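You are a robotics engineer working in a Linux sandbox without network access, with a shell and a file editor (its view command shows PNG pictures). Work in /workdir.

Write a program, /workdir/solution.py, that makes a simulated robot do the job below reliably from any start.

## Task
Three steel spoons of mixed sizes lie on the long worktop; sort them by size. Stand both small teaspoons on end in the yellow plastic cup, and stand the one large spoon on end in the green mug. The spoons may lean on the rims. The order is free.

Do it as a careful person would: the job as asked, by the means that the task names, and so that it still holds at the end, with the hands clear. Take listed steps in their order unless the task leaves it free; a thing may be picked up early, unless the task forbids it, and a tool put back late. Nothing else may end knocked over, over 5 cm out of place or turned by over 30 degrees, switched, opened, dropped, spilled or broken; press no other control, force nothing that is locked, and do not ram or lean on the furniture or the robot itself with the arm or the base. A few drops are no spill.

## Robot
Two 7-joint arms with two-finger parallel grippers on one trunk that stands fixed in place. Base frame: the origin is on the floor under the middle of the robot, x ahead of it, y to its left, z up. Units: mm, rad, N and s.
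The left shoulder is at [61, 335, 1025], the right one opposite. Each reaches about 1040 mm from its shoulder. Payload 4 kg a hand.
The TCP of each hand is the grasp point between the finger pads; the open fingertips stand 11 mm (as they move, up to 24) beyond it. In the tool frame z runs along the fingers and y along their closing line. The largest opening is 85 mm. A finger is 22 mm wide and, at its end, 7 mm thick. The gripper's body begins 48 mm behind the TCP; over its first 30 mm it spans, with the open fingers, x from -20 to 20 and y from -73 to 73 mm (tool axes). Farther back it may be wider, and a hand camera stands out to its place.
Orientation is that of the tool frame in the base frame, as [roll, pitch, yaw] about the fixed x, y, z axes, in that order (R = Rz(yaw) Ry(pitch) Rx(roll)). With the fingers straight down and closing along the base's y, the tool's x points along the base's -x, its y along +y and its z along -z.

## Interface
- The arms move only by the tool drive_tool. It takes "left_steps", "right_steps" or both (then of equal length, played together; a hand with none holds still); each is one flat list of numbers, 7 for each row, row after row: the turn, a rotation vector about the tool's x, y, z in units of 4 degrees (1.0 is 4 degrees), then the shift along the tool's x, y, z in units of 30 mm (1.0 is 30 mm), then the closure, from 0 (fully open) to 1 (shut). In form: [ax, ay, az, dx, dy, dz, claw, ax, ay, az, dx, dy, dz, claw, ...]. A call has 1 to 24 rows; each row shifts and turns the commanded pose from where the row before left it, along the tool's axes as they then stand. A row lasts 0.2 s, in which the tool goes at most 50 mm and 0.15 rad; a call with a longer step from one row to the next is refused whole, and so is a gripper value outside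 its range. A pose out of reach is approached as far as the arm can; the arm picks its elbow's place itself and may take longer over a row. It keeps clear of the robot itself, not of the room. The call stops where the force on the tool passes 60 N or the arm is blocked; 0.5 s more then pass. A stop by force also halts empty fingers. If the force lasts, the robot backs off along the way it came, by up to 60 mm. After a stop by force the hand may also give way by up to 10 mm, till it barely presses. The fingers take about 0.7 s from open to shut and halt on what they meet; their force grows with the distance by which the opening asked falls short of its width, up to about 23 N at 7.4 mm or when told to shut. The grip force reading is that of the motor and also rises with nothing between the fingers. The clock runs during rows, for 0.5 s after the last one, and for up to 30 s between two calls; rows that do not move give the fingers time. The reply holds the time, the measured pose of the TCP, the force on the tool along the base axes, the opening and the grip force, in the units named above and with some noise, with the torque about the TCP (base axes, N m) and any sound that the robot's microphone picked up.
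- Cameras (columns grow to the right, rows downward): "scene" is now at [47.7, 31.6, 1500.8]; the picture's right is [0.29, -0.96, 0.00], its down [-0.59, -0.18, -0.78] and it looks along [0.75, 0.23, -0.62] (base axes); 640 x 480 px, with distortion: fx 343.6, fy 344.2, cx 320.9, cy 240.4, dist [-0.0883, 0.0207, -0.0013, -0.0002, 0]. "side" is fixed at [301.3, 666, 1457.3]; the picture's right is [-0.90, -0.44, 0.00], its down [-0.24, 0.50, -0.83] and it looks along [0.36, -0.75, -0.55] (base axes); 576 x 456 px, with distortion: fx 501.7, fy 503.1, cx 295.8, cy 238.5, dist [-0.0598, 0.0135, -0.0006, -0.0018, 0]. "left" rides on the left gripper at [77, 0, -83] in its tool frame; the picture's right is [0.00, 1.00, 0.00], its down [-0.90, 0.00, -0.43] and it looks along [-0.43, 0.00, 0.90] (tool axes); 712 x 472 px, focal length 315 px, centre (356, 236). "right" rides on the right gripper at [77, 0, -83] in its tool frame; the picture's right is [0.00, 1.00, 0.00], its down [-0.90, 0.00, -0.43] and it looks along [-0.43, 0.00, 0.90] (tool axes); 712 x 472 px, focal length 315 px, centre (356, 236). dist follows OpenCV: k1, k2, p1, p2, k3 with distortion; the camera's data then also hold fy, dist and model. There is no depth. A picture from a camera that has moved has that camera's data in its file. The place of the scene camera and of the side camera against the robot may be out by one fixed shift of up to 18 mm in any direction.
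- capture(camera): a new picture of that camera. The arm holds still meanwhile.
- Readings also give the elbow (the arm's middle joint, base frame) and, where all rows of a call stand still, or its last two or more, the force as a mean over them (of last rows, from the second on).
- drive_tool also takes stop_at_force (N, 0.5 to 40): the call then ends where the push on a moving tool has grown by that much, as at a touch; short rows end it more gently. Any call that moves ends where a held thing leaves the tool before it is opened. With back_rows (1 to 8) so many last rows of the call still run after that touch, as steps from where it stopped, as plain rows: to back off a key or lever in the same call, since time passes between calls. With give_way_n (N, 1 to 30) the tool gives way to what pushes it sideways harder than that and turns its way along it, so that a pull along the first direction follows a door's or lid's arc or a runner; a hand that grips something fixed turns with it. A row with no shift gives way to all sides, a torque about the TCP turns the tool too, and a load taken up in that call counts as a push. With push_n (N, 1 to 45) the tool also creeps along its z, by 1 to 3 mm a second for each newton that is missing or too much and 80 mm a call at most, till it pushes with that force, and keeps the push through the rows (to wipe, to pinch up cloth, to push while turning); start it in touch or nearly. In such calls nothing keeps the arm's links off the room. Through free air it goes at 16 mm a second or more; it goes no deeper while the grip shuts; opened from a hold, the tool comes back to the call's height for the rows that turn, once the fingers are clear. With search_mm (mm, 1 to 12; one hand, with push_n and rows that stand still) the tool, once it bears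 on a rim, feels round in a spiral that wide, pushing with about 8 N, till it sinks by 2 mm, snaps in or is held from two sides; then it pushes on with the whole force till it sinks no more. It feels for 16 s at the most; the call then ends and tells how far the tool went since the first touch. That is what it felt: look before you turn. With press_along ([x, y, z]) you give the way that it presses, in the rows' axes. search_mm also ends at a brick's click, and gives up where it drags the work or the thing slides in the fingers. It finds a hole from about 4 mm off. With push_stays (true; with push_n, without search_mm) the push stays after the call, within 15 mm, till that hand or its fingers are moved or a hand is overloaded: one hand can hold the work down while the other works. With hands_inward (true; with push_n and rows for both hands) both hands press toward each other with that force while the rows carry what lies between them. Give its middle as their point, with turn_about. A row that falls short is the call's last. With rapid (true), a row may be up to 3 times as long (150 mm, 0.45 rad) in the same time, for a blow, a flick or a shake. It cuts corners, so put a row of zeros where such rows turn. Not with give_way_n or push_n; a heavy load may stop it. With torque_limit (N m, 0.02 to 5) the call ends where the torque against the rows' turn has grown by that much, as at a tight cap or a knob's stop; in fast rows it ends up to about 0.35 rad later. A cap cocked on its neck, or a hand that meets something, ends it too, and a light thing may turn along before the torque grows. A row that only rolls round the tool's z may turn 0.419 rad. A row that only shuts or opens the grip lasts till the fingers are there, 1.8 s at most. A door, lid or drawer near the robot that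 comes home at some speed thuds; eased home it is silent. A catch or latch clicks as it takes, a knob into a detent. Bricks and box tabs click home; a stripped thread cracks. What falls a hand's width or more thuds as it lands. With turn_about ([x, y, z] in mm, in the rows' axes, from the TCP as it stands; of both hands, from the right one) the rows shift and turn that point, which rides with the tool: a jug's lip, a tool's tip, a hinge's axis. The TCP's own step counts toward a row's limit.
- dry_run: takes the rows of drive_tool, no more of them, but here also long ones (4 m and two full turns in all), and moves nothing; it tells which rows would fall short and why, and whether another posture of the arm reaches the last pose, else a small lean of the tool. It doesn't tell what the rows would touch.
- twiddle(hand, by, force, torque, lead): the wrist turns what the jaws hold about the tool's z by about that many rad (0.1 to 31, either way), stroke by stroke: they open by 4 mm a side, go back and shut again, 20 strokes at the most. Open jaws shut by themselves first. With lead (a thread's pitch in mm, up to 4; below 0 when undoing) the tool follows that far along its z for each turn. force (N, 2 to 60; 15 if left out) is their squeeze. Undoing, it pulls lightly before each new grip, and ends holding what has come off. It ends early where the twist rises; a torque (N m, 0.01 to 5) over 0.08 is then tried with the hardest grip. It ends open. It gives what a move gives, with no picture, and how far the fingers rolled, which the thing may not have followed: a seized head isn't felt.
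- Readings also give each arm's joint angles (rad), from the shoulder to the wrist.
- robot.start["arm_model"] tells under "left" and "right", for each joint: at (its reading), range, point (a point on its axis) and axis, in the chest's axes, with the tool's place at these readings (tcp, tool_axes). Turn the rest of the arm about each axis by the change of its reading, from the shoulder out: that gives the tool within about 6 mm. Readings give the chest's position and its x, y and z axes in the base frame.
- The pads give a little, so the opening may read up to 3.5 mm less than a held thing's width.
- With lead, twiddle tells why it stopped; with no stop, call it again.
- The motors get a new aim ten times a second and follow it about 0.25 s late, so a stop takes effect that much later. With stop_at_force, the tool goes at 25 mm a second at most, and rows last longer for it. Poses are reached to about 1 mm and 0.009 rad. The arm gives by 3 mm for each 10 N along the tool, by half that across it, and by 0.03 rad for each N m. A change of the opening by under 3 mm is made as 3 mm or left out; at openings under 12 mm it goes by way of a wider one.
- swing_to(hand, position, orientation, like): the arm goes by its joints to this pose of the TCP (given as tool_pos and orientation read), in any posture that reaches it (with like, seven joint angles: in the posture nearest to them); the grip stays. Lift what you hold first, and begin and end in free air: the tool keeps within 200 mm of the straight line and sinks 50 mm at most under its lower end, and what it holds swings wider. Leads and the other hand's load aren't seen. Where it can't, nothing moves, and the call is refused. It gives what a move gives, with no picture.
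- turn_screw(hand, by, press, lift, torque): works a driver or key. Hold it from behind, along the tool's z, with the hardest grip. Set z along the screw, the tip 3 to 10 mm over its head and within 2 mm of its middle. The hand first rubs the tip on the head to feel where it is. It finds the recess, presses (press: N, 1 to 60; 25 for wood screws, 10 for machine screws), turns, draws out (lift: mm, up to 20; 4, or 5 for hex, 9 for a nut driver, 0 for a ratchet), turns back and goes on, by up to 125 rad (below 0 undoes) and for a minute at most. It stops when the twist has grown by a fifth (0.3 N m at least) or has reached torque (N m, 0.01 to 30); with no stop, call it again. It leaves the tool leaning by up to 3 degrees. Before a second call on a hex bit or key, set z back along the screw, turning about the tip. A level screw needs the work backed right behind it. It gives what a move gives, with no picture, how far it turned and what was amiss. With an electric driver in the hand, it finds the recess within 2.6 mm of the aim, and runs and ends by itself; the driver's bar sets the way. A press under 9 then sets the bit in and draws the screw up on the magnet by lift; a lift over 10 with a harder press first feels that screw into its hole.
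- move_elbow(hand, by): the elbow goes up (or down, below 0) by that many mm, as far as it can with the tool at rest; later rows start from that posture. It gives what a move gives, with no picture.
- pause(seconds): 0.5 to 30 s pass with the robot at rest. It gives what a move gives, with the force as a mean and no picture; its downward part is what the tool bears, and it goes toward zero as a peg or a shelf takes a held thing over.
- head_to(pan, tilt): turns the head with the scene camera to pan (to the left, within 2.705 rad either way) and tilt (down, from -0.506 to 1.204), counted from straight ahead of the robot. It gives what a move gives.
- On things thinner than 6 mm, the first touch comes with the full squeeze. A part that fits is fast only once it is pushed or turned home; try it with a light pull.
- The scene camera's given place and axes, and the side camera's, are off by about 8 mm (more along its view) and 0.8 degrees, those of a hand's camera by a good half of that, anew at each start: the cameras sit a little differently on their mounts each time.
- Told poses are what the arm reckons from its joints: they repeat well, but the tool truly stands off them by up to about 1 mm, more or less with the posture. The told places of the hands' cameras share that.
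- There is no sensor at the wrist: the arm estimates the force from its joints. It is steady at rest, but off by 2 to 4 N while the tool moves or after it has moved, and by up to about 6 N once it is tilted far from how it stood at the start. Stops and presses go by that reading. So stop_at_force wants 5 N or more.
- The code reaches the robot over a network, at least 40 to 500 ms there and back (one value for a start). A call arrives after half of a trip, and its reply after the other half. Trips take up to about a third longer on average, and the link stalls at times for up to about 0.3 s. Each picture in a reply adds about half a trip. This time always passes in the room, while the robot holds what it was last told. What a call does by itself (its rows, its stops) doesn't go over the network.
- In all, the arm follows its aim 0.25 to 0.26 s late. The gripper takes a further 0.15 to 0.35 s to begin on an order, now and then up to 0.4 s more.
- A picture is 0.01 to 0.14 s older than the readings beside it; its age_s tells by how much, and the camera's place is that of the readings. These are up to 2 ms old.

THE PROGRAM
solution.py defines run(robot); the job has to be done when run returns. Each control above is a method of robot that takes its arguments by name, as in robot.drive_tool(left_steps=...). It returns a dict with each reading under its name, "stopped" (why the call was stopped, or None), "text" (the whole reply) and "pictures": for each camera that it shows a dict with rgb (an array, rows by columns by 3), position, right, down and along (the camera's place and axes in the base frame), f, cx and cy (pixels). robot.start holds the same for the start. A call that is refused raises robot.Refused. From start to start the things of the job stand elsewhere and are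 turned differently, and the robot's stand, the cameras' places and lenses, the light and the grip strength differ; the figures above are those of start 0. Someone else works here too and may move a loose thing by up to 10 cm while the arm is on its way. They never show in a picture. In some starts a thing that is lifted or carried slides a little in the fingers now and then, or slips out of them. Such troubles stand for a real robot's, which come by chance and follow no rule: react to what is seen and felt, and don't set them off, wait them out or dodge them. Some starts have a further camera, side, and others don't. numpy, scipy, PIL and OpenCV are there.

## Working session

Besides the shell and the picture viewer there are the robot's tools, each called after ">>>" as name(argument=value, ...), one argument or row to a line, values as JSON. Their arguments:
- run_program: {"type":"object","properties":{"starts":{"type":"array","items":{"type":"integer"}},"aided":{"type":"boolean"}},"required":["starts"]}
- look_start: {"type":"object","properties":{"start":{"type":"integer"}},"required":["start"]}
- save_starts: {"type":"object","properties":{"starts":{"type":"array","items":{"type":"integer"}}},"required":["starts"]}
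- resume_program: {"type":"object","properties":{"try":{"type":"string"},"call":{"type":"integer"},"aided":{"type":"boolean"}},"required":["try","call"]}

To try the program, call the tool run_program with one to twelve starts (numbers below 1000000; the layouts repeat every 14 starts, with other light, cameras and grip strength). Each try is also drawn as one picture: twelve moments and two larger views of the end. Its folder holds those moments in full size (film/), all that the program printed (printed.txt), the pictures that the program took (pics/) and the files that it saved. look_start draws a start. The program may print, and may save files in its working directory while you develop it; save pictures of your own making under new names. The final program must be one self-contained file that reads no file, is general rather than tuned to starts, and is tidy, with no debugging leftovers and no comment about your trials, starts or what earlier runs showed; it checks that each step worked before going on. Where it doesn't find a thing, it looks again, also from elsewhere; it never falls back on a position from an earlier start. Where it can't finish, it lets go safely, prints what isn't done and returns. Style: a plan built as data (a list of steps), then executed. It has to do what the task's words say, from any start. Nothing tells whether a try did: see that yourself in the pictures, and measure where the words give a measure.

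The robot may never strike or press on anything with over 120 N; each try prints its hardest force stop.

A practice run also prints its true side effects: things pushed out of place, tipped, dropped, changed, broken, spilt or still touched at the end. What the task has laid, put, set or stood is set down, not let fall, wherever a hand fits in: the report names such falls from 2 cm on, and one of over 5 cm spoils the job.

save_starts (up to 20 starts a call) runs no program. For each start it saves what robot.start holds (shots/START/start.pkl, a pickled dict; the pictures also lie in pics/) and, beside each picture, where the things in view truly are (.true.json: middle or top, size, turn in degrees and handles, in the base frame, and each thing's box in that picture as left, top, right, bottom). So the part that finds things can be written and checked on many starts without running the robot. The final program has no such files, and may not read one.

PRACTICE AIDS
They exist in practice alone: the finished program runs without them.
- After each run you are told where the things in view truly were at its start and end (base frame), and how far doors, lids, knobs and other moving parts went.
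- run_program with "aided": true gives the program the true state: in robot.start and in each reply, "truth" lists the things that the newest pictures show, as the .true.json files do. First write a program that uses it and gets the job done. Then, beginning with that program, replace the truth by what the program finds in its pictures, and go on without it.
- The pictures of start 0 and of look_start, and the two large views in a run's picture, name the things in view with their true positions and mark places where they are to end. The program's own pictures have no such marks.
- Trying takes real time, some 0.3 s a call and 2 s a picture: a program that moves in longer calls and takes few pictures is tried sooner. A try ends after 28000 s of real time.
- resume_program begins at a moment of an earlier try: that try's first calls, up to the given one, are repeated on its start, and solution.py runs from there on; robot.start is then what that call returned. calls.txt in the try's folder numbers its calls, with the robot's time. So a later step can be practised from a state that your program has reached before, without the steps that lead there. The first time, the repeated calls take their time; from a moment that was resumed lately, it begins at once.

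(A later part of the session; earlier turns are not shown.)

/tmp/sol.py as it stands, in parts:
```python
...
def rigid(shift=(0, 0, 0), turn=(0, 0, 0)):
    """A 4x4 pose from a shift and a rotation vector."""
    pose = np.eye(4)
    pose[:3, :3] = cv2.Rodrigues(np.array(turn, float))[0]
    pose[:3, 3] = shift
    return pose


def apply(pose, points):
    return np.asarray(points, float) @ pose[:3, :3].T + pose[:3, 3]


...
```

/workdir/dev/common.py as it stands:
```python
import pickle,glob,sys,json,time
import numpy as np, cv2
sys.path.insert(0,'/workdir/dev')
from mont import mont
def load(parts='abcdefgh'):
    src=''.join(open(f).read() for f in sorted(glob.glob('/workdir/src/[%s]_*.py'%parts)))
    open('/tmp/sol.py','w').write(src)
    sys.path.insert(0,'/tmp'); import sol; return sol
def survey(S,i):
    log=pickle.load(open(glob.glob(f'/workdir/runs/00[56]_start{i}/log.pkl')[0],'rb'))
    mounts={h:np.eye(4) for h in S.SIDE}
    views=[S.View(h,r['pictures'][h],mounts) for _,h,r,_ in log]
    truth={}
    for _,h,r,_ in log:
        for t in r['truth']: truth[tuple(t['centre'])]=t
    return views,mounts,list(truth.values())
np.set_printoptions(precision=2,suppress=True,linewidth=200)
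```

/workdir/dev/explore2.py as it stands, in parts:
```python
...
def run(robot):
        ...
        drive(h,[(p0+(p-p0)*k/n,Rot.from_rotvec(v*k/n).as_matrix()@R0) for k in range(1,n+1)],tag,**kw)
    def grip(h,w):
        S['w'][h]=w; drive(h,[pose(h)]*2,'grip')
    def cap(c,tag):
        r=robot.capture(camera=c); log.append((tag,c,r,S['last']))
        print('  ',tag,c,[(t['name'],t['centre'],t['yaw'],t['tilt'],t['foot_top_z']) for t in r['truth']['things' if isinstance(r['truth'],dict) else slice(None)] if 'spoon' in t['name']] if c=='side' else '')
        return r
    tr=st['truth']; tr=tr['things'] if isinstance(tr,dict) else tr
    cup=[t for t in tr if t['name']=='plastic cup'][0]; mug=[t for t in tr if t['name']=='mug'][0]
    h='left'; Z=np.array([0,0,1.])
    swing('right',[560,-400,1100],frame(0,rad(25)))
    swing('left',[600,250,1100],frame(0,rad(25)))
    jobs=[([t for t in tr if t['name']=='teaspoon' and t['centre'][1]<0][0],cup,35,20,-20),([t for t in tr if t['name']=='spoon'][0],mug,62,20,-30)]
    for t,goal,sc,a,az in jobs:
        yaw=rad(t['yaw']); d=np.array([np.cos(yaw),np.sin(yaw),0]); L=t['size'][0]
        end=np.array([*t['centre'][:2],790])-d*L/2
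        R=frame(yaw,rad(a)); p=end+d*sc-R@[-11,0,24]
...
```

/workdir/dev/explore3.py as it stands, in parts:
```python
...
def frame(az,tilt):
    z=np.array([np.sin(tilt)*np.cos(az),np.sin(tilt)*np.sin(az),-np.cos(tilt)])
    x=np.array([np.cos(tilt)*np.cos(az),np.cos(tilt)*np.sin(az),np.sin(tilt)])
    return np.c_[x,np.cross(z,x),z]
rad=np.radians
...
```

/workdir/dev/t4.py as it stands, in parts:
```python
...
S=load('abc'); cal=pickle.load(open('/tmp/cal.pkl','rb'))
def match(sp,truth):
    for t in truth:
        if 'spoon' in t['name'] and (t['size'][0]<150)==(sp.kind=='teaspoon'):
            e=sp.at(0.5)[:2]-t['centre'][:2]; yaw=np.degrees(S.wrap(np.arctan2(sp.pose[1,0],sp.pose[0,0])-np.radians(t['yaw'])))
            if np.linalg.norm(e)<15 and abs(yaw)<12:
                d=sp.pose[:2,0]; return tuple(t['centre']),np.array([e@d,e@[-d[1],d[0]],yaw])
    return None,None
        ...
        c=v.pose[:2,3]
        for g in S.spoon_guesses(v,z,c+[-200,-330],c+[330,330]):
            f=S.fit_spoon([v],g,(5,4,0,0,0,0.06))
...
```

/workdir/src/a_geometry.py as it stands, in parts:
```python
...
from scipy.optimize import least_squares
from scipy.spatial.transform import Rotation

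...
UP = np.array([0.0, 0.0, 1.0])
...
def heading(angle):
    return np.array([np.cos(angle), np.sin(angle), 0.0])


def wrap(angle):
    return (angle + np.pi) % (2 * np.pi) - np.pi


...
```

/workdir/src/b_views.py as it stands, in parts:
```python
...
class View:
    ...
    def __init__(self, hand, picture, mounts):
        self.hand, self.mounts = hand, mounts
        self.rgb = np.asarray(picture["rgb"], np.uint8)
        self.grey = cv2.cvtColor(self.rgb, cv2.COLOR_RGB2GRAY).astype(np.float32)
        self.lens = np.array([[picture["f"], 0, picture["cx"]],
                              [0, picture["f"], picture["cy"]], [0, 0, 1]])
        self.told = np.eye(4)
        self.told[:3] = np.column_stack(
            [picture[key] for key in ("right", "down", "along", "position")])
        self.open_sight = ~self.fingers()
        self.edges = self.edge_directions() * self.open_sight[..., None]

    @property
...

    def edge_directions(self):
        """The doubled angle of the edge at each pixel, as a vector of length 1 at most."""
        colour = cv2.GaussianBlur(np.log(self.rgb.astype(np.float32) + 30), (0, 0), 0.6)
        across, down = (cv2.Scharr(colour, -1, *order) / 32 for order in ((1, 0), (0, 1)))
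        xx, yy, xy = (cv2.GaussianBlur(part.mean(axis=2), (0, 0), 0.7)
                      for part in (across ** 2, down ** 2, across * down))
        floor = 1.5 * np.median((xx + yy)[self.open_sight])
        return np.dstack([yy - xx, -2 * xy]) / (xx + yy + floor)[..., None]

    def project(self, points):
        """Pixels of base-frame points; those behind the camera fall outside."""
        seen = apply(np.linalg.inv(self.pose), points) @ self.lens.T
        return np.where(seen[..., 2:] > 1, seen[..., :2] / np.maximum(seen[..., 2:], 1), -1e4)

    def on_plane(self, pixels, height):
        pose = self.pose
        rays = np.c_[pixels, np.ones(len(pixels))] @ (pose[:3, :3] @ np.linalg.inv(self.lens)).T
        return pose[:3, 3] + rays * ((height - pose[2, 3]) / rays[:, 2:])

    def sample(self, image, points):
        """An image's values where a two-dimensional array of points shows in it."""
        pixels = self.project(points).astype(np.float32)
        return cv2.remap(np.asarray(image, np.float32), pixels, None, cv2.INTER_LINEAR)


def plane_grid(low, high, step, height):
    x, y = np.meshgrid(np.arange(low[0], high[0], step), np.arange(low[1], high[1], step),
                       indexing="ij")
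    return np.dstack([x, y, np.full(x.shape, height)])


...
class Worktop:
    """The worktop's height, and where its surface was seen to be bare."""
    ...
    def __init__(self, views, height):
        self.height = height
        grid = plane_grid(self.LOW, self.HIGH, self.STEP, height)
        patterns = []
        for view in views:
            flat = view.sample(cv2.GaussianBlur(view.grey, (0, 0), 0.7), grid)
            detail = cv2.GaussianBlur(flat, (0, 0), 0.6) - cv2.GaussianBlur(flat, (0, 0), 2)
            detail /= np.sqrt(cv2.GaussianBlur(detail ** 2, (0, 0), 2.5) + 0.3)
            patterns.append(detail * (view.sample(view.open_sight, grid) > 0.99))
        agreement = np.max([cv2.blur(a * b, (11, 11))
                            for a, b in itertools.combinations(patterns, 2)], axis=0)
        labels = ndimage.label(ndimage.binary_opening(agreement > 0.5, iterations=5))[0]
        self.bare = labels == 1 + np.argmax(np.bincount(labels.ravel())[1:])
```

View /workdir/v/a.png

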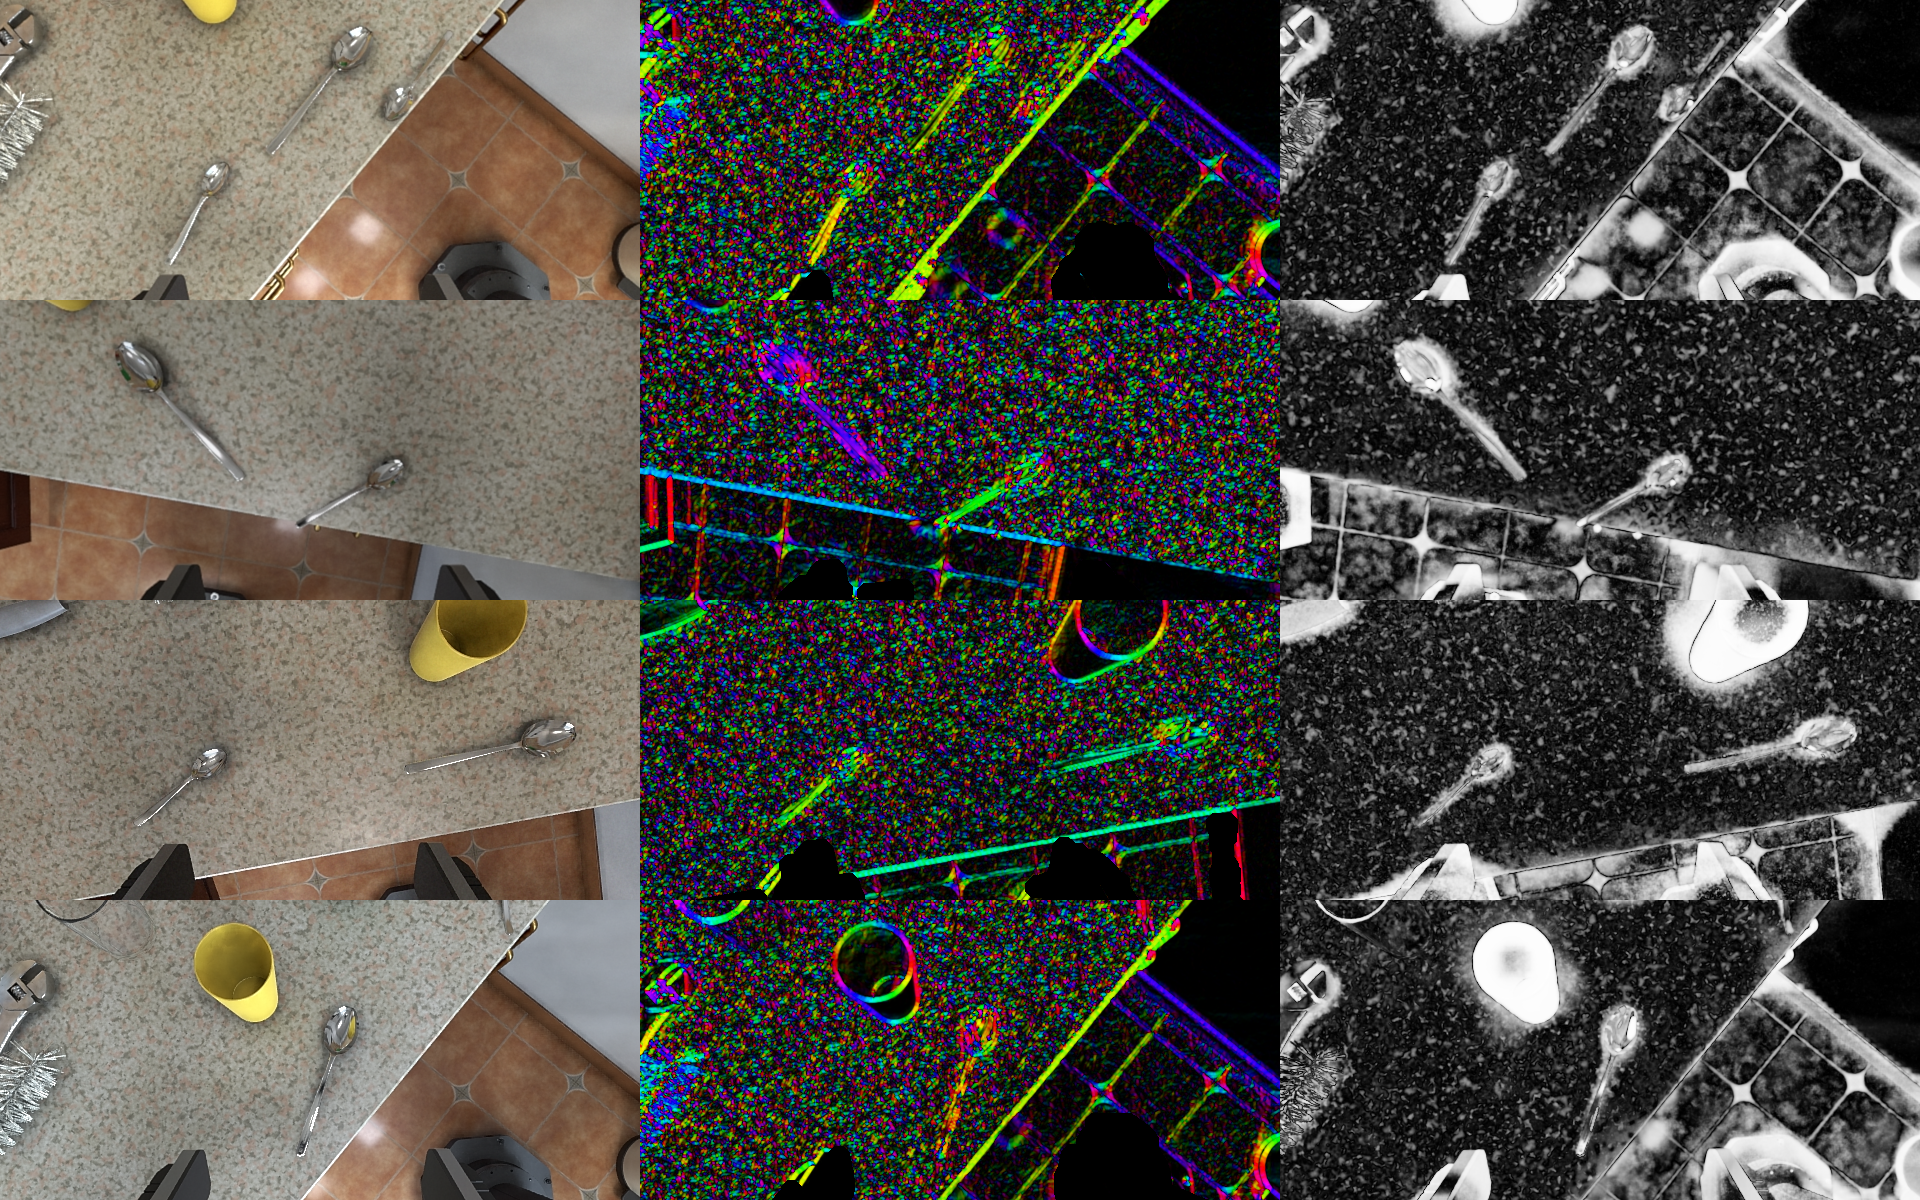

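```bash
cd /workdir; python3 - <<'E'
s=open('src/b_views.py').read()
s=s.replace('''        self.edges = self.edge_directions() * self.open_sight[..., None]
''','''        colour = cv2.GaussianBlur(np.log(self.rgb.astype(np.float32) + 25), (0, 0), 0.6)
        self.cues = np.float32(np.dstack([self.edges(colour), self.oddness(colour),
                                          self.open_sight]) * self.open_sight[..., None])
''')
s=s.replace('''    def edge_directions(self):''','''    def edges(self, colour):''')
s=s.replace('''        colour = cv2.GaussianBlur(np.log(self.rgb.astype(np.float32) + 30), (0, 0), 0.6)
''','')
s=s.replace('''    def project(self, points):''','''    def oddness(self, colour):
        """From 0 to 1: how unlike the surface around it each pixel's colour is."""
        small = cv2.resize(colour, None, fx=1 / 8, fy=1 / 8, interpolation=cv2.INTER_AREA)
        offset = colour - cv2.resize(ndimage.median_filter(small, (17, 17, 1)), colour.shape[1::-1])
        usual = sample = offset[self.open_sight][::7]
        for _ in range(4):
            weights = np.linalg.inv(np.cov(usual.T) + 1e-7 * np.eye(3))
            distance = (sample @ weights * sample).sum(axis=1)
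            usual = sample[distance < 1.3 * min(9, np.percentile(distance, 80))]
        odd = (offset @ weights * offset).sum(axis=2)
        return odd / (odd + 5 * np.median(distance) + 1e-6)

    def project(self, points):''')
open('src/b_views.py','w').write(s)
E
cat > src/c_things.py <<'E'


# ---------------------------------------------------------------- spoons

# The shape of a spoon that lies bowl up, in fractions of its length from the handle's end.
HANDLE_END, BOWL_START, BOWL_HALF_WIDTH, BOWL_TAPER = 0.03, 0.69, 0.103, 0.12
PROFILE = ([0.0, 0.08, 0.16, 0.24, 0.32, 0.42, 0.53, 0.62, 0.68, 1.0],
           [0.014, 0.009, 0.011, 0.021, 0.037, 0.058, 0.079, 0.090, 0.085, 0.068])
HALF_WIDTH = ([0.03, 0.11, 0.24, 0.37, 0.50, 0.61, 0.67],
              [0.029, 0.031, 0.030, 0.025, 0.020, 0.016, 0.016])
LENGTH = {"teaspoon": 140.0, "large spoon": 189.0}


def spoon_outline():
    """Points on the outline of a spoon of length 1, and the outline's direction there."""
    shaft = np.linspace(HANDLE_END + 0.01, BOWL_START - 0.03, 24)
    width = np.interp(shaft, *HALF_WIDTH)
    cap, ring = rad(np.linspace(120, 240, 7)), rad(np.linspace(-155, 155, 44))
    middle, half = (1 + BOWL_START) / 2, (1 - BOWL_START) / 2
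    strokes = [np.c_[shaft, width][::-1],
               np.c_[HANDLE_END * (1 + np.cos(cap)), HANDLE_END * np.sin(cap)],
               np.c_[shaft, -width],
               np.c_[middle + half * np.cos(ring),
                     BOWL_HALF_WIDTH * np.sin(ring) * (1 - BOWL_TAPER * np.cos(ring))]]
    strokes = [np.c_[stroke, np.interp(stroke[:, 0], *PROFILE)] for stroke in strokes]
    directions = np.vstack([np.gradient(stroke, axis=0) for stroke in strokes])
    return np.vstack(strokes), directions / np.linalg.norm(directions, axis=1)[:, None]


OUTLINE, ALONG_OUTLINE = spoon_outline()
IN_BOWL = OUTLINE[:, 0] > BOWL_START
INSIDE = OUTLINE + np.cross(UP, ALONG_OUTLINE) * np.where(IN_BOWL, 0.025, 0.012)[:, None]
OUTSIDE = OUTLINE - np.cross(UP, ALONG_OUTLINE) * 0.045


@dataclass
class Spoon:
    """Its pose has the origin under the handle's end, x toward the bowl and z up."""
    kind: str
    pose: np.ndarray
    score: float = 0.0

    @property
    def length(self):
        return LENGTH[self.kind]

    def local(self, fraction):
        """Points on its middle line, in its own frame."""
        height = np.interp(fraction, *PROFILE)
        return self.length * np.stack([fraction, 0 * height, height], axis=-1)

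    def at(self, fraction):
        return apply(self.pose, self.local(fraction))


def spoon_scores(views, length, poses, on_worktop):
    """How well the views show a spoon at each of the poses: by its edges, and its colour."""
    turns = poses[:, :3, :3].transpose(0, 2, 1)
    outline, inside, outside = (length * points @ turns + poses[:, None, :3, 3]
                                for points in (OUTLINE, INSIDE, OUTSIDE))
    total, seen = np.zeros((2, *outline.shape[:2]))
    for view in views:
        dx, dy = np.moveaxis(view.project(outline + ALONG_OUTLINE @ turns) - view.project(outline), -1, 0)
        cosine, sine, _, visible = np.moveaxis(view.sample(view.cues, outline), -1, 0)
        total += ((dx * dx - dy * dy) * cosine + 2 * dx * dy * sine) / (dx * dx + dy * dy + 1e-9)
        seen += visible
        if on_worktop:
            inner, outer = view.sample(view.cues, inside), view.sample(view.cues, outside)
            total += inner[..., 2] * outer[..., 3] - outer[..., 2] * inner[..., 3]
    handle, bowl = (total[:, part].sum(axis=1) / np.maximum(seen[:, part].sum(axis=1), 0.6 * part.sum())
                    for part in (~IN_BOWL, IN_BOWL))
    return 0.25 * (handle + bowl) + 0.5 * np.minimum(handle, bowl)


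def fit_spoon(views, spoon, freedoms, about=0.5, counts=(5, 5, 5, 3), on_worktop=True):
    """The best pose near a spoon's; freedoms gives how far each of its six axes may go."""
    pivot = rigid(spoon.local(about))
    pose, reach = spoon.pose @ pivot, np.array(freedoms, float)
    for count in counts:
        steps = np.array(list(itertools.product(
            *(np.linspace(-r, r, count) if r else [0] for r in reach))))
        moves = np.tile(np.eye(4), (len(steps), 1, 1))
        moves[:, :3, :3] = Rotation.from_rotvec(steps[:, 3:]).as_matrix()
        moves[:, :3, 3] = steps[:, :3]
        scores = spoon_scores(views, spoon.length, pose @ moves @ np.linalg.inv(pivot), on_worktop)
        pose, reach = pose @ moves[np.argmax(scores)], reach * 1.6 / (count - 1)
    return Spoon(spoon.kind, pose @ np.linalg.inv(pivot), scores.max())


def spoon_guesses(view, height, step=2.0):
    """Rough poses of whatever has the shape of a lying spoon below a camera."""
    grid = plane_grid(view.pose[:2, 3] - 380, view.pose[:2, 3] + 380, step, height + 9)
    cues = view.sample(cv2.GaussianBlur(view.cues, (0, 0), 1), grid)
    odd = (cues[..., 2] - 0.25) * cues[..., 3]
    yaws = rad(np.arange(0, 360, 6))
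    for kind, length in LENGTH.items():
        size, maps = int(0.56 * length / step), []
        for yaw in yaws:
            kernel = np.zeros((2 * size + 1, 2 * size + 1), np.float32)
            for points, sign in ((INSIDE, 1), (OUTSIDE, -1)):
                cells = apply(rigid(turn=UP * yaw), points - [0.5, 0, 0])[:, :2] * length / step
                np.add.at(kernel, tuple(np.rint(cells + size).astype(int).T), sign / len(cells))
            maps.append(cv2.filter2D(odd, -1, kernel, borderType=cv2.BORDER_CONSTANT))
        maps = np.array(maps)
        peaks = maps == ndimage.maximum_filter(maps, (7, 13, 13), mode=("wrap", "constant", "constant"))
        for k, i, j in sorted(np.argwhere(peaks & (maps > 0.1)), key=lambda at: -maps[tuple(at)])[:10]:
            middle = [*grid[i, j, :2], height]
            yield Spoon(kind, rigid(middle, UP * yaws[k]) @ rigid((-length / 2, 0, 0)), maps[k, i, j])
E
sed -i 's/S.spoon_guesses(v,z,c+\[-200,-330\],c+\[330,330\])/S.spoon_guesses(v,z)/' dev/t4.py; python3 dev/t4.py 0 7 > /tmp/o1 & python3 dev/t4.py 7 14 > /tmp/o2; wait; cat /tmp/o1 /tmp/o2 | sed -E 's/ ([0-9]):0?\.([0-9]+)\/0?\.([0-9]+)/ \2\/\3/g' | cut -c1-170
```

```text
start 0 13.9
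   (650.0, -63.0) tea 32/83 37/99 29/76 joint 0.73 [-1.2   0.01  0.37]
   (720.0, 20.0) lar 1:0.50/1.10 46/99 6:0.49/1.01 40/90 8:0.46/1.12 joint 0.92 [-1.64  0.13  0.39]
   (731.0, 241.0) tea 31/96 45/87 44/93 joint 0.90 [-1.54 -1.33  0.24]
   fp tea [725.  -9.] 0.36/0.86/0.60 | tea [1016.  302.] 0.36/0.81/0.53 | tea [ 958. -149.] 0.41/0.78/0.32 | lar [983. -38.] 0.30/0.78/0.21
start 1 12.8
   (691.0, -363.0) tea 40/99 33/92 31/77 joint 0.79 [-0.65  0.02 -0.45]
   (752.0, -24.0) lar 1:0.47/1.01 34/83 32/92 39/78 34/84 joint 0.84 [ 0.07 -0.16  0.49]
   (703.0, 197.0) tea 35/76 35/79 joint 0.70 [ 0.64  0.19 -0.47]
   fp lar [521. 214.] 0.31/0.76/0.25 | lar [503. 202.] 0.40/0.75/0.28 | tea [513. 186.] 0.43/0.73/0.25 | tea [624. 307.] 0.35/0.71/0.27
start 2 14.8
   (770.0, 20.0) lar 43/93 39/87 39/84 34/89 32/98 joint 0.79 [ 1.14 -1.54  0.43]
   (690.0, -75.0) tea 30/90 30/90 joint 0.67 [ 0.17  1.04 -0.34]
   (786.0, 224.0) tea 36/77 38/83 31/86 30/87 38/89 joint 0.71 [ 1.7  -1.22  0.14]
   fp tea [664. 174.] 0.38/0.87/0.36 | tea [533. 187.] 0.51/0.87/0.34 | tea [ 654. -172.] 0.40/0.82/0.33 | tea [1067.  298.] 0.30/0.79/0.45
start 3 14.5
   (711.0, -323.0) tea 0:0.40/1.00 34/82 31/83 joint 0.67 [ 2.12 -1.08 -0.47]
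   (767.0, -127.0) lar 0:0.47/1.04 45/97 40/98 26/91 37/88 30/73 joint 0.83 [ 0.33  0.41 -0.7 ]
   (737.0, 180.0) tea 31/89 31/85 36/85 39/88 27/64 joint 0.59 [ 1.78 -3.49 -3.45]
   fp lar [ 697. -309.] 0.37/0.83/0.40 | tea [ 654. -169.] 0.53/0.81/0.28 | tea [532. 187.] 0.45/0.78/0.31 | lar [543. 214.] 0.29/0.75/0.24
start 4 14.4
   (709.0, -318.0) tea 36/82 38/75 28/67 joint 0.74 [-0.98 -0.36  0.4 ]
   (709.0, 84.0) lar 32/85 41/93 34/77 38/82 32/91 31/90 joint 0.78 [ 1.69 -0.2   0.95]
   (730.0, 437.0) tea 31/83 joint 0.78 [ 0.26 -0.66  1.08]
   fp tea [1020.  346.] 0.29/0.77/0.38 | tea [512. 202.] 0.35/0.77/0.34 | lar [505. 217.] 0.39/0.74/0.26 | tea [ 868. -164.] 0.30/0.72/0.09
start 5 14.8
   (756.0, -420.0) tea 26/83 joint 0.79 [ 0.96  0.3  -0.01]
   (755.0, -92.0) lar 1:0.42/1.02 38/81 38/93 33/80 joint 0.83 [ 1.15 -0.59  0.34]
   (773.0, 146.0) tea 34/74 28/79 5:0.45/1.02 6:0.48/1.03 32/75 joint 0.78 [ 0.07 -0.77 -0.39]
   fp tea [ 658. -186.] 0.44/0.85/0.28 | tea [ 660. -221.] 0.29/0.82/0.22 | tea [666. 329.] 0.39/0.77/0.29 | lar [786. 132.] 0.42/0.77/0.43
start 6 14.5
   (801.0, -486.0) tea 37/79 joint 0.71 [0.17 0.53 0.28]
   (733.0, 8.0) lar 40/88 39/90 29/83 41/81 40/95 34/84 joint 0.83 [ 2.97 -0.63  0.31]
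   (782.0, 295.0) tea 37/78 48/89 35/90 41/92 joint 0.71 [-1.95 -0.5   0.72]
   fp tea [ 656. -182.] 0.51/0.90/0.32 | tea [665. 146.] 0.33/0.77/0.39 | tea [1068.  247.] 0.30/0.76/0.37 | tea [576.  68.] 0.31/0.76/0.13
start 7 14.0
   (823.0, -383.0) tea 38/99 34/85 42/98 joint 0.78 [ 0.82 -0.45 -0.36]
   (708.0, -37.0) lar 1:0.46/1.00 44/95 31/84 36/87 36/98 32/97 joint 0.85 [-0.57  0.   -0.28]
   (691.0, 372.0) tea 45/98 6:0.38/1.00 42/88 joint 0.81 [ 1.13 -0.52  0.69]
   fp lar [524. 211.] 0.30/0.78/0.30 | tea [1018.  294.] 0.33/0.76/0.49 | lar [617. 222.] 0.30/0.76/0.33 | lar [685. 386.] 0.36/0.75/0.55
start 8 13.0
   (716.0, -311.0) tea 38/84 28/73 28/68 37/84 joint 0.77 [ 0.21 -1.39  0.15]
   (730.0, -101.0) lar 37/83 36/93 3:0.37/1.02 36/76 26/89 joint 0.81 [-0.6   0.38  0.04]
   (696.0, 367.0) tea 33/94 34/84 36/82 joint 0.75 [-0.33  0.27  0.25]
   fp tea [ 900. -281.] 0.42/0.91/0.14 | lar [618. 218.] 0.33/0.78/0.33 | tea [516. 180.] 0.42/0.78/0.30 | lar [525. 209.] 0.29/0.76/0.26
start 9 14.8
   (684.0, -226.0) tea 40/90 joint 0.67 [ 1.85 -0.3   0.35]
   (692.0, 108.0) lar 39/97 31/55 32/81 35/94 29/91 joint 0.80 [ 1.77 -0.26 -0.44]
   (750.0, 378.0) tea 33/81 joint 0.66 [ 0.08 -0.75  1.61]
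   fp tea [512. 200.] 0.39/0.81/0.32 | lar [503. 216.] 0.41/0.78/0.24 | tea [616. 598.] 0.33/0.67/0.67 | tea [ 622. -142.] 0.33/0.67/0.22
start 10 14.6
   (720.0, 70.0) lar 36/95 38/94 41/94 33/93 34/95 joint 0.83 [ 1.32 -0.96  0.62]
   (731.0, 289.0) tea 31/62 39/79 36/84 30/72 joint 0.71 [ 0.95  0.75 -0.24]
   fp lar [527. 224.] 0.30/0.84/0.33 | tea [516. 196.] 0.36/0.79/0.35 | tea [532. 207.] 0.27/0.76/0.29 | lar [508. 210.] 0.39/0.76/0.31
start 11 14.3
   (699.0, -345.0) tea 0:0.40/1.05 29/76 35/79 joint 0.77 [0.3  0.64 0.41]
   (696.0, -51.0) lar 1:0.35/1.04 2:0.37/1.01 32/93 32/94 33/83 joint 0.86 [ 1.29 -0.61 -0.56]
   (695.0, 146.0) tea 33/77 32/69 30/56 joint 0.56 [-0.42 -0.95 -0.63]
   fp lar [519. 198.] 0.34/0.81/0.30 | tea [1021.  246.] 0.32/0.80/0.51 | tea [1017.  248.] 0.36/0.79/0.51 | tea [ 871. -194.] 0.32/0.74/0.19
start 12 14.8
   (718.0, -240.0) tea 40/83 33/78 joint 0.80 [-0.76 -0.45  0.2 ]
   (695.0, 78.0) lar 31/89 44/96 35/87 33/77 45/94 36/92 joint 0.80 [1.88 0.61 0.54]
   (707.0, 356.0) tea 38/88 31/80 38/85 joint 0.78 [-1.23 -0.72  0.54]
   fp lar [525. 230.] 0.27/0.80/0.25 | tea [1021.  347.] 0.30/0.79/0.43 | tea [515. 202.] 0.33/0.78/0.30 | lar [507. 216.] 0.36/0.77/0.22
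start 13 14.4
   (697.0, -410.0) tea 31/78 33/91 31/74 joint 0.75 [-0.23 -1.21  0.37]
   (742.0, 43.0) lar 30/96 31/84 43/96 36/89 32/87 joint 0.84 [-0.22  0.71 -0.15]
   (750.0, 375.0) tea 36/94 6:0.34/1.03 40/93 joint 0.82 [1.58 0.53 0.27]
   fp lar [743.  27.] 0.28/0.85/0.59 | tea [1016.  295.] 0.30/0.79/0.48 | tea [512. 185.] 0.44/0.78/0.29 | lar [522. 211.] 0.32/0.77/0.28
```

```bash
cd /workdir; python3 - <<'E'
s=open('src/c_things.py').read()
a=s.index('def spoon_guesses')
s=s[:a]+'''def spoon_guesses(views, worktop, low, high, step=2.0):
    """Rough poses of whatever has the shape of a lying spoon within a box on the worktop."""
    grid = plane_grid(low, high, step, worktop.height + 9)
    cues = sum(view.sample(cv2.GaussianBlur(view.cues, (0, 0), 0.8), grid) * view.weight(grid)[..., None]
               for view in views)
    odd = np.float32((cues[..., 2] - 0.25 * cues[..., 3]) / (cues[..., 3] + 1e-3))
    allowed = worktop.margin(grid) > 0
    yaws = rad(np.arange(0, 360, 6))
    for kind, length in LENGTH.items():
        size, maps = int(0.56 * length / step), []
        for yaw in yaws:
            kernel = np.zeros((2 * size + 1, 2 * size + 1), np.float32)
            for points, sign in ((INSIDE, 1), (OUTSIDE, -1)):
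                cells = apply(rigid(turn=UP * yaw), points - [0.5, 0, 0])[:, :2] * length / step
                np.add.at(kernel, tuple(np.rint(cells + size).astype(int).T), sign / len(cells))
            maps.append(cv2.filter2D(odd, -1, kernel, borderType=cv2.BORDER_CONSTANT) * allowed)
        maps = np.array(maps)
        peaks = maps == ndimage.maximum_filter(maps, (7, 13, 13), mode=("wrap", "constant", "constant"))
        for k, i, j in sorted(np.argwhere(peaks & (maps > 0.08)), key=lambda at: -maps[tuple(at)])[:25]:
            middle = [*grid[i, j, :2], worktop.height]
            yield Spoon(kind, rigid(middle, UP * yaws[k]) @ rigid((-length / 2, 0, 0)))


def find_spoons(views, worktop, low, high):
    """The spoons that lie within a box on the worktop, the plainest first."""
    rough = [fit_spoon(views, guess, (6, 4, 0, 0, 0, 0.07), counts=(5, 3))
             for guess in spoon_guesses(views, worktop, low, high)]
    fitted = [fit_spoon(views, spoon, (4, 2, 0, 0, 0, 0.03)) for spoon in rough if spoon.score > 0.3]
    found, line = [], np.linspace(0, 1, 20)
    for spoon in sorted(fitted, key=lambda spoon: -spoon.score):
        overlaps = (np.mean(cdist(spoon.at(line), other.at(line)).min(axis=1) < 10) for other in found)
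        if spoon.score > PLAIN_SPOON and max(overlaps, default=0) < 0.3:
            found.append(spoon)
    return found


# ---------------------------------------------------------------- cup and mug

@dataclass
class Vessel:
    """An upright cup; foot is the point on the worktop under its middle."""
    name: str
    top_radius: float
    foot_radius: float
    height: float
    floor: float
    handle_reach: float
    foot: np.ndarray = None
    handle: float = 0.0
    holds: list = field(default_factory=list)

    def coloured(self, view):
        colour = np.log(cv2.GaussianBlur(view.rgb, (0, 0), 0.8) + 12.0)
        red, green, blue = np.moveaxis(colour - np.median(colour[::8, ::8], axis=(0, 1)), -1, 0)
        if self.name == "green mug":
            return (green - red > 0.3) & (green - blue > 0.1)
        return (green - blue > 0.4) & (np.abs(red - green) < 0.5 * (green - blue))

    def wall(self, view, foot):
        """Where its coloured wall would show in a view."""
        circle = np.array([heading(angle) for angle in rad(np.arange(0, 360, 12))])
        rim = view.project(foot + UP * self.height + circle * self.top_radius)
        base = view.project(foot + UP * 2 + circle * self.foot_radius)
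        mask = np.zeros(view.grey.shape, np.uint8)
        if np.abs(np.r_[rim, base]).max() < 5000:
            cv2.fillConvexPoly(mask, cv2.convexHull(np.int32(16 * np.r_[rim, base])), 1, shift=4)
            if self.name == "green mug":
                cv2.fillConvexPoly(mask, np.int32(16 * rim), 0, shift=4)
        return (mask > 0) & view.open_sight

    def locate(self, views, height):
        """Its foot as the views show it, or None if they don't show it standing."""
        masks = [self.coloured(view) for view in views]

        def counts(foot):
            walls = [self.wall(view, foot) for view in views]
            return np.sum([(np.count_nonzero(wall & mask), np.count_nonzero(wall))
                           for wall, mask in zip(walls, masks)], axis=0)

        def score(foot):
            return counts(foot) @ [2, -1]

        guesses = []
        for view, mask in zip(views, masks):
            _, _, stats, centres = cv2.connectedComponentsWithStats(np.uint8(mask))
            for blob in 1 + np.argsort(-stats[1:, cv2.CC_STAT_AREA])[:2]:
                middle = view.on_plane(centres[[blob]], height + self.height / 2)[0]
                guesses.append(middle - UP * self.height / 2)
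        if not guesses:
            return None
        foot = max(guesses, key=score)
        for step in (16, 8, 8, 4, 4, 2, 2, 1, 1):
            foot = max([foot] + [foot + step * heading(angle) for angle in rad(np.arange(0, 360, 45))],
                       key=score)
        matched, expected = counts(foot)
        self.fill = matched / max(expected, 1)
        return foot if matched > max(400, 0.7 * expected) else None

    def find_handle(self, views):
        angles = rad(np.arange(0, 360, 10))
        spots = self.foot + np.array([[heading(angle) * (self.handle_reach - inset) + UP * z
                                       for inset, z in ((5, 55), (7, 45), (8, 68), (16, 76), (18, 30))]
                                      for angle in angles])
        votes = sum(view.sample(self.coloured(view) & ~self.wall(view, self.foot), spots) for view in views)
        self.handle = angles[np.argmax(votes.sum(axis=1))]


def vessels():
    return {"teaspoon": Vessel("yellow cup", 36.5, 27.0, 100.0, 5.0, 0.0),
            "large spoon": Vessel("green mug", 39.0, 37.0, 95.0, 8.0, 77.0)}
'''
s=s.replace('''        total += ((dx * dx - dy * dy) * cosine + 2 * dx * dy * sine) / (dx * dx + dy * dy + 1e-9)
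        seen += visible
''','''        match = ((dx * dx - dy * dy) * cosine + 2 * dx * dy * sine) / (dx * dx + dy * dy + 1e-9)
''').replace('''            total += inner[..., 2] * outer[..., 3] - outer[..., 2] * inner[..., 3]
''','''            match += inner[..., 2] * outer[..., 3] - outer[..., 2] * inner[..., 3]
        weight = view.weight(outline.mean(axis=(0, 1)))
        total, seen = total + weight * match, seen + weight * visible
''').replace('LENGTH = {"teaspoon": 140.0, "large spoon": 189.0}\n','LENGTH = {"teaspoon": 140.0, "large spoon": 189.0}\nPLAIN_SPOON = 0.35\n')
open('src/c_things.py','w').write(s)
s=open('src/a_geometry.py').read()
s=s.replace("from scipy.spatial.transform","from scipy.spatial.distance import cdist\nfrom scipy.spatial.transform")
open('src/a_geometry.py','w').write(s)
s=open('src/b_views.py').read()
s=s.replace('''    def on_plane(self''','''    def weight(self, points):
        """How much this view counts at a place: fully from nearby, little from afar."""
        return np.minimum(1, 400 / np.linalg.norm(points - self.told[:3, 3], axis=-1)) ** 4

    def on_plane(self''')
a=s.index('        agreement = np.max(')
s=s[:a]+'''        agreement = np.max([cv2.blur(a * b, (11, 11))
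                            for a, b in itertools.combinations(patterns, 2)], axis=0)
        labels = ndimage.label(ndimage.binary_opening(agreement > 0.5, iterations=5))[0]
        bare = ndimage.binary_fill_holes(labels == 1 + np.argmax(np.bincount(labels.ravel())[1:]))
        self.inset = self.STEP * (ndimage.distance_transform_edt(bare) - ndimage.distance_transform_edt(~bare))
        self.bare = bare

    def margin(self, points):
        """How far within the bare surface each point lies; below 0 outside it."""
        cells = np.moveaxis((np.asarray(points)[..., :2] - self.LOW) / self.STEP, -1, 0)
        return ndimage.map_coordinates(self.inset, cells.reshape(2, -1), order=1,
                                       mode="nearest").reshape(cells.shape[1:])
'''
open('src/b_views.py','w').write(s)
E
cat > dev/t6.py <<'E'
from t4 import *
for i in range(int(sys.argv[1]),int(sys.argv[2])):
    views,mounts,truth=survey(S,i); z,m=cal[i]; mounts.update(m); t0=time.time()
    w=S.Worktop(views,z); f=S.find_spoons(views,w,(500,-750),(1100,750)); t1=time.time()
    xs=w.LOW[0]+2*np.argmax(w.bare[:,350:650],axis=0); ys=w.LOW[1]+2*np.argmax(w.bare[190:270],axis=1)
    print(i,'%.1fs'%(t1-t0),'edge',np.median(xs),'wall',np.median(ys),' | '.join(f'{s.kind[:3]} {s.score:.2f} '+(str(match(s,truth)[1].round(1)) if match(s,truth)[0] else 'FP'+str(s.at(.5)[:2].round())) for s in f[:6]))
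    o=''
    for v in S.vessels().values():
        t=[t for t in truth if t['name']==v.name.split()[1].replace('cup','plastic cup') and t['centre'][0]<1000][0]
        c=np.array([*t['centre'][:2],790.]); c-=S.heading(np.radians(t['yaw']))*(19 if v.handle_reach else 0)
        v.foot=v.locate(views,z); o+=f'   {v.name} {(v.foot-c)[:2].round(1)} {v.fill:.2f}'
        if v.handle_reach: v.find_handle(views); o+=' h %d'%np.degrees(S.wrap(v.handle-np.radians(t['yaw'])))
        for k in (4,9):
            ft=v.locate([views[k]],z); o+=f' ({None if ft is None else (ft-c)[:2].round(1)} {v.fill:.2f})'
    print(o,'%.1fs'%(time.time()-t1))
E
python3 dev/t6.py 0 7 > /tmp/o1 & python3 dev/t6.py 7 14 > /tmp/o2; wait; cat /tmp/o1 /tmp/o2
```

```text
0 7.8s edge 612.0 wall -703.0 lar 0.96 [-1.7  0.   0.6] | tea 0.92 [-1.1 -1.2  0.3] | tea 0.78 [-1.3 -0.   0.5] | tea 0.60 FP[1018.  299.] | tea 0.52 FP[951. 431.] | lar 0.51 FP[1022.  258.]
   yellow cup [0.4 1.5] 0.97 ([-0.7  2.5] 0.95) ([-0.3  0.9] 0.95)   green mug [1.6 0.8] 0.92 h 1 ([3.3 3.5] 0.98) ([ 3.4 -2.3] 0.91) 0.6s
1 7.8s edge 612.0 wall -702.0 tea 0.88 [-0.6 -0.1 -0.4] | lar 0.85 [ 0.3 -0.4  1. ] | tea 0.72 [ 0.4  0.  -0.5] | tea 0.55 FP[1018.  296.] | lar 0.48 FP[611. 397.] | lar 0.47 FP[952. 471.]
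   yellow cup [-0.1 -0.6] 0.97 ([-0.9 -0.7] 0.95) ([-0.3 -0.2] 0.96)   green mug [ 0.1 -1.5] 0.92 h 1 ([1.  0.2] 0.95) ([-0.1 -5.1] 0.95) 0.6s
2 7.7s edge 652.0 wall -697.0 lar 0.82 [-0.3 -1.5  0.9] | tea 0.81 [ 1.7 -1.1  0.4] | tea 0.70 [ 0.1  0.9 -0.2] | tea 0.55 FP[1067.  298.] | lar 0.44 FP[ 660. -419.] | tea 0.43 FP[665. 676.]
   yellow cup [-1.8  0.5] 0.96 ([-4.   1.2] 0.92) ([-2.9 -0.9] 0.96)   green mug [-1.6 -1.7] 0.89 h 0 ([-2.   1.1] 0.95) ([-1.8 -7.5] 0.97) 0.8s
3 7.8s edge 656.0 wall -700.0 lar 0.87 [-0.4  0.5 -0.8] | tea 0.78 [ 0.1 -1.2  0.2] | tea 0.73 [ 2.  -1.  -0.5] | lar 0.55 FP[658. 380.] | tea 0.49 FP[1068.  294.] | lar 0.44 FP[1003.  450.]
   yellow cup [-0.9 -1. ] 0.96 ([-0.6  1.3] 0.92) ([-0.8 -1.8] 0.97)   green mug [-1.8 -0.9] 0.92 h -3 ([-0.2  1.3] 0.95) ([ 1.  -7.7] 0.82) 0.8s
4 7.1s edge 612.0 wall -652.0 tea 0.83 [ 0.8 -0.4  1.2] | lar 0.82 [ 1.6 -0.4  1.1] | tea 0.77 [-0.9 -0.3  0.5] | tea 0.47 FP[952. 480.] | tea 0.46 FP[1018.  347.] | tea 0.44 FP[948. 549.]
   yellow cup [-0.2 -0.4] 0.97 ([ 0.4 -0.9] 0.94) ([0.5 1. ] 0.97)   green mug [1.9 0.8] 0.89 h 2 ([2.1 1.9] 0.95) ([ 4.  -1.9] 0.97) 0.7s
5 6.5s edge 662.0 wall -750.0 lar 0.84 [ 1.1 -0.5 -0.1] | tea 0.80 [-0.2 -0.6 -0.2] | tea 0.76 [0.5 0.1 0.2] | tea 0.50 FP[1068.  247.] | lar 0.46 FP[1080.  208.] | lar 0.43 FP[999. 421.]
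   yellow cup [-0.7  0.8] 0.95 ([1.2 1.4] 0.93) ([-0.5  2.6] 0.94)   green mug [ 1.4 -1.2] 0.91 h -3 ([3.4 0.8] 0.97) ([ 0.7 -3.9] 0.94) 0.6s
6 6.3s edge 660.0 wall -748.0 lar 0.87 [ 1.8 -0.3  0.5] | tea 0.79 [-1.6 -0.1  0.3] | tea 0.70 [0.4 0.8 0.4] | tea 0.52 FP[997. 451.] | tea 0.44 FP[977. 472.] | tea 0.43 FP[1072.  187.]
   yellow cup [ 0.7 -0. ] 0.97 ([-2.1 -0. ] 0.94) ([0.2 0.4] 0.96)   green mug [ 0.9 -0.6] 0.92 h 2 ([1.5 3.7] 0.95) ([-1.1 -3.9] 0.95) 0.6s
7 7.6s edge 612.0 wall -700.0 lar 0.90 [-0.7  0.3 -0.6] | tea 0.86 [ 0.9 -0.4  0.7] | tea 0.81 [ 1.  -0.1 -0.1] | lar 0.54 FP[950. 471.] | tea 0.53 FP[1016.  296.] | lar 0.48 FP[1020.  253.]
   yellow cup [-0.5 -0.9] 0.96 ([-0.9 -1.7] 0.94) ([-0.5  0.9] 0.95)   green mug [-1.   0.1] 0.89 h -4 ([-0.1  2.5] 0.94) ([-1.4 -3.6] 0.95) 0.6s
8 7.3s edge 612.0 wall -700.0 lar 0.85 [-0.7  0.4  0.1] | tea 0.79 [-0.1  0.3  0.3] | tea 0.77 [-0.1 -1.2  0.2] | tea 0.59 FP[1018.  297.] | lar 0.51 FP[948. 470.] | lar 0.47 FP[1021.  255.]
   yellow cup [-0.2  0.9] 0.96 ([1.  1.8] 0.95) ([0.2 2. ] 0.95)   green mug [0.1 1.2] 0.91 h 0 ([1.2 2.1] 0.95) ([-1.  -2.6] 0.93) 0.8s
9 8.0s edge 608.0 wall -650.0 lar 0.83 [ 1.8 -0.3 -0.4] | tea 0.71 [ 1.3 -0.1  0.3] | tea 0.70 [ 0.7 -0.8  1.3] | tea 0.47 FP[949. 548.] | tea 0.43 FP[1018.  347.] | tea 0.43 FP[615. 690.]
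   yellow cup [-0.5  0.2] 0.98 ([-1.5 -0.2] 0.95) ([-2.1  0.1] 0.97)   green mug [1.6 1.1] 0.93 h 4 ([1.7 2. ] 0.97) ([ 2.3 -2.7] 0.98) 0.7s
10 7.6s edge 612.0 wall -650.0 lar 0.87 [ 1.2 -1.   0.9] | tea 0.74 [ 0.7  0.8 -0.1] | tea 0.48 FP[1017.  347.] | tea 0.47 FP[946. 547.] | lar 0.46 FP[950. 474.] | lar 0.45 FP[1019.  303.]
   yellow cup [-1.3 -1. ] 0.96 ([-1.7 -1.5] 0.93) ([-0.2 -1.3] 0.97)   green mug [0.2 1.5] 0.93 h -4 ([0.8 3.7] 0.96) ([ 2.3 -0.4] 0.93) 0.7s
11 6.9s edge 612.0 wall -746.0 lar 0.90 [ 0.5 -0.4 -0.5] | tea 0.80 [0.5 0.7 0.4] | tea 0.60 FP[1019.  246.] | tea 0.57 [ 0.2 -0.8 -0.4] | lar 0.49 FP[953. 400.] | lar 0.47 FP[1022.  206.]
   yellow cup [ 0.5 -0.5] 0.97 ([-0.6  0.8] 0.96) ([-0.2  3. ] 0.96)   green mug [ 1.2 -1.1] 0.91 h -1 ([2.3 1. ] 0.94) ([-0.1 -0.4] 0.96) 0.6s
12 7.2s edge 614.0 wall -652.0 lar 0.84 [1.8 0.7 0.5] | tea 0.82 [-0.5 -0.5  0.3] | tea 0.80 [-1.2 -0.8  0.6] | tea 0.53 FP[953. 477.] | tea 0.51 FP[1020.  348.] | lar 0.48 FP[1023.  305.]
   yellow cup [0.6 0.3] 0.94 ([3.5 5.6] 0.79) ([0.9 0.8] 0.96)   green mug [ 2.2 -1.6] 0.91 h 3 ([ 2.7 -0.2] 0.97) ([ 3.2 -3.4] 0.95) 0.6s
13 6.7s edge 612.0 wall -700.0 tea 0.90 [1.8 0.5 0.2] | lar 0.87 [-0.   0.4 -0.3] | tea 0.76 [-0.1 -1.2  0.5] | tea 0.58 FP[1017.  295.] | tea 0.51 FP[952. 422.] | tea 0.44 FP[947. 495.]
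   yellow cup [-1.2 -1.3] 0.96 ([-2.4 -3.2] 0.94) ([-0.2 -0.2] 0.95)   green mug [-1.  -2.5] 0.89 h 1 ([-0.5  0.3] 0.96) ([-2.  -5.2] 0.94) 0.6s
```

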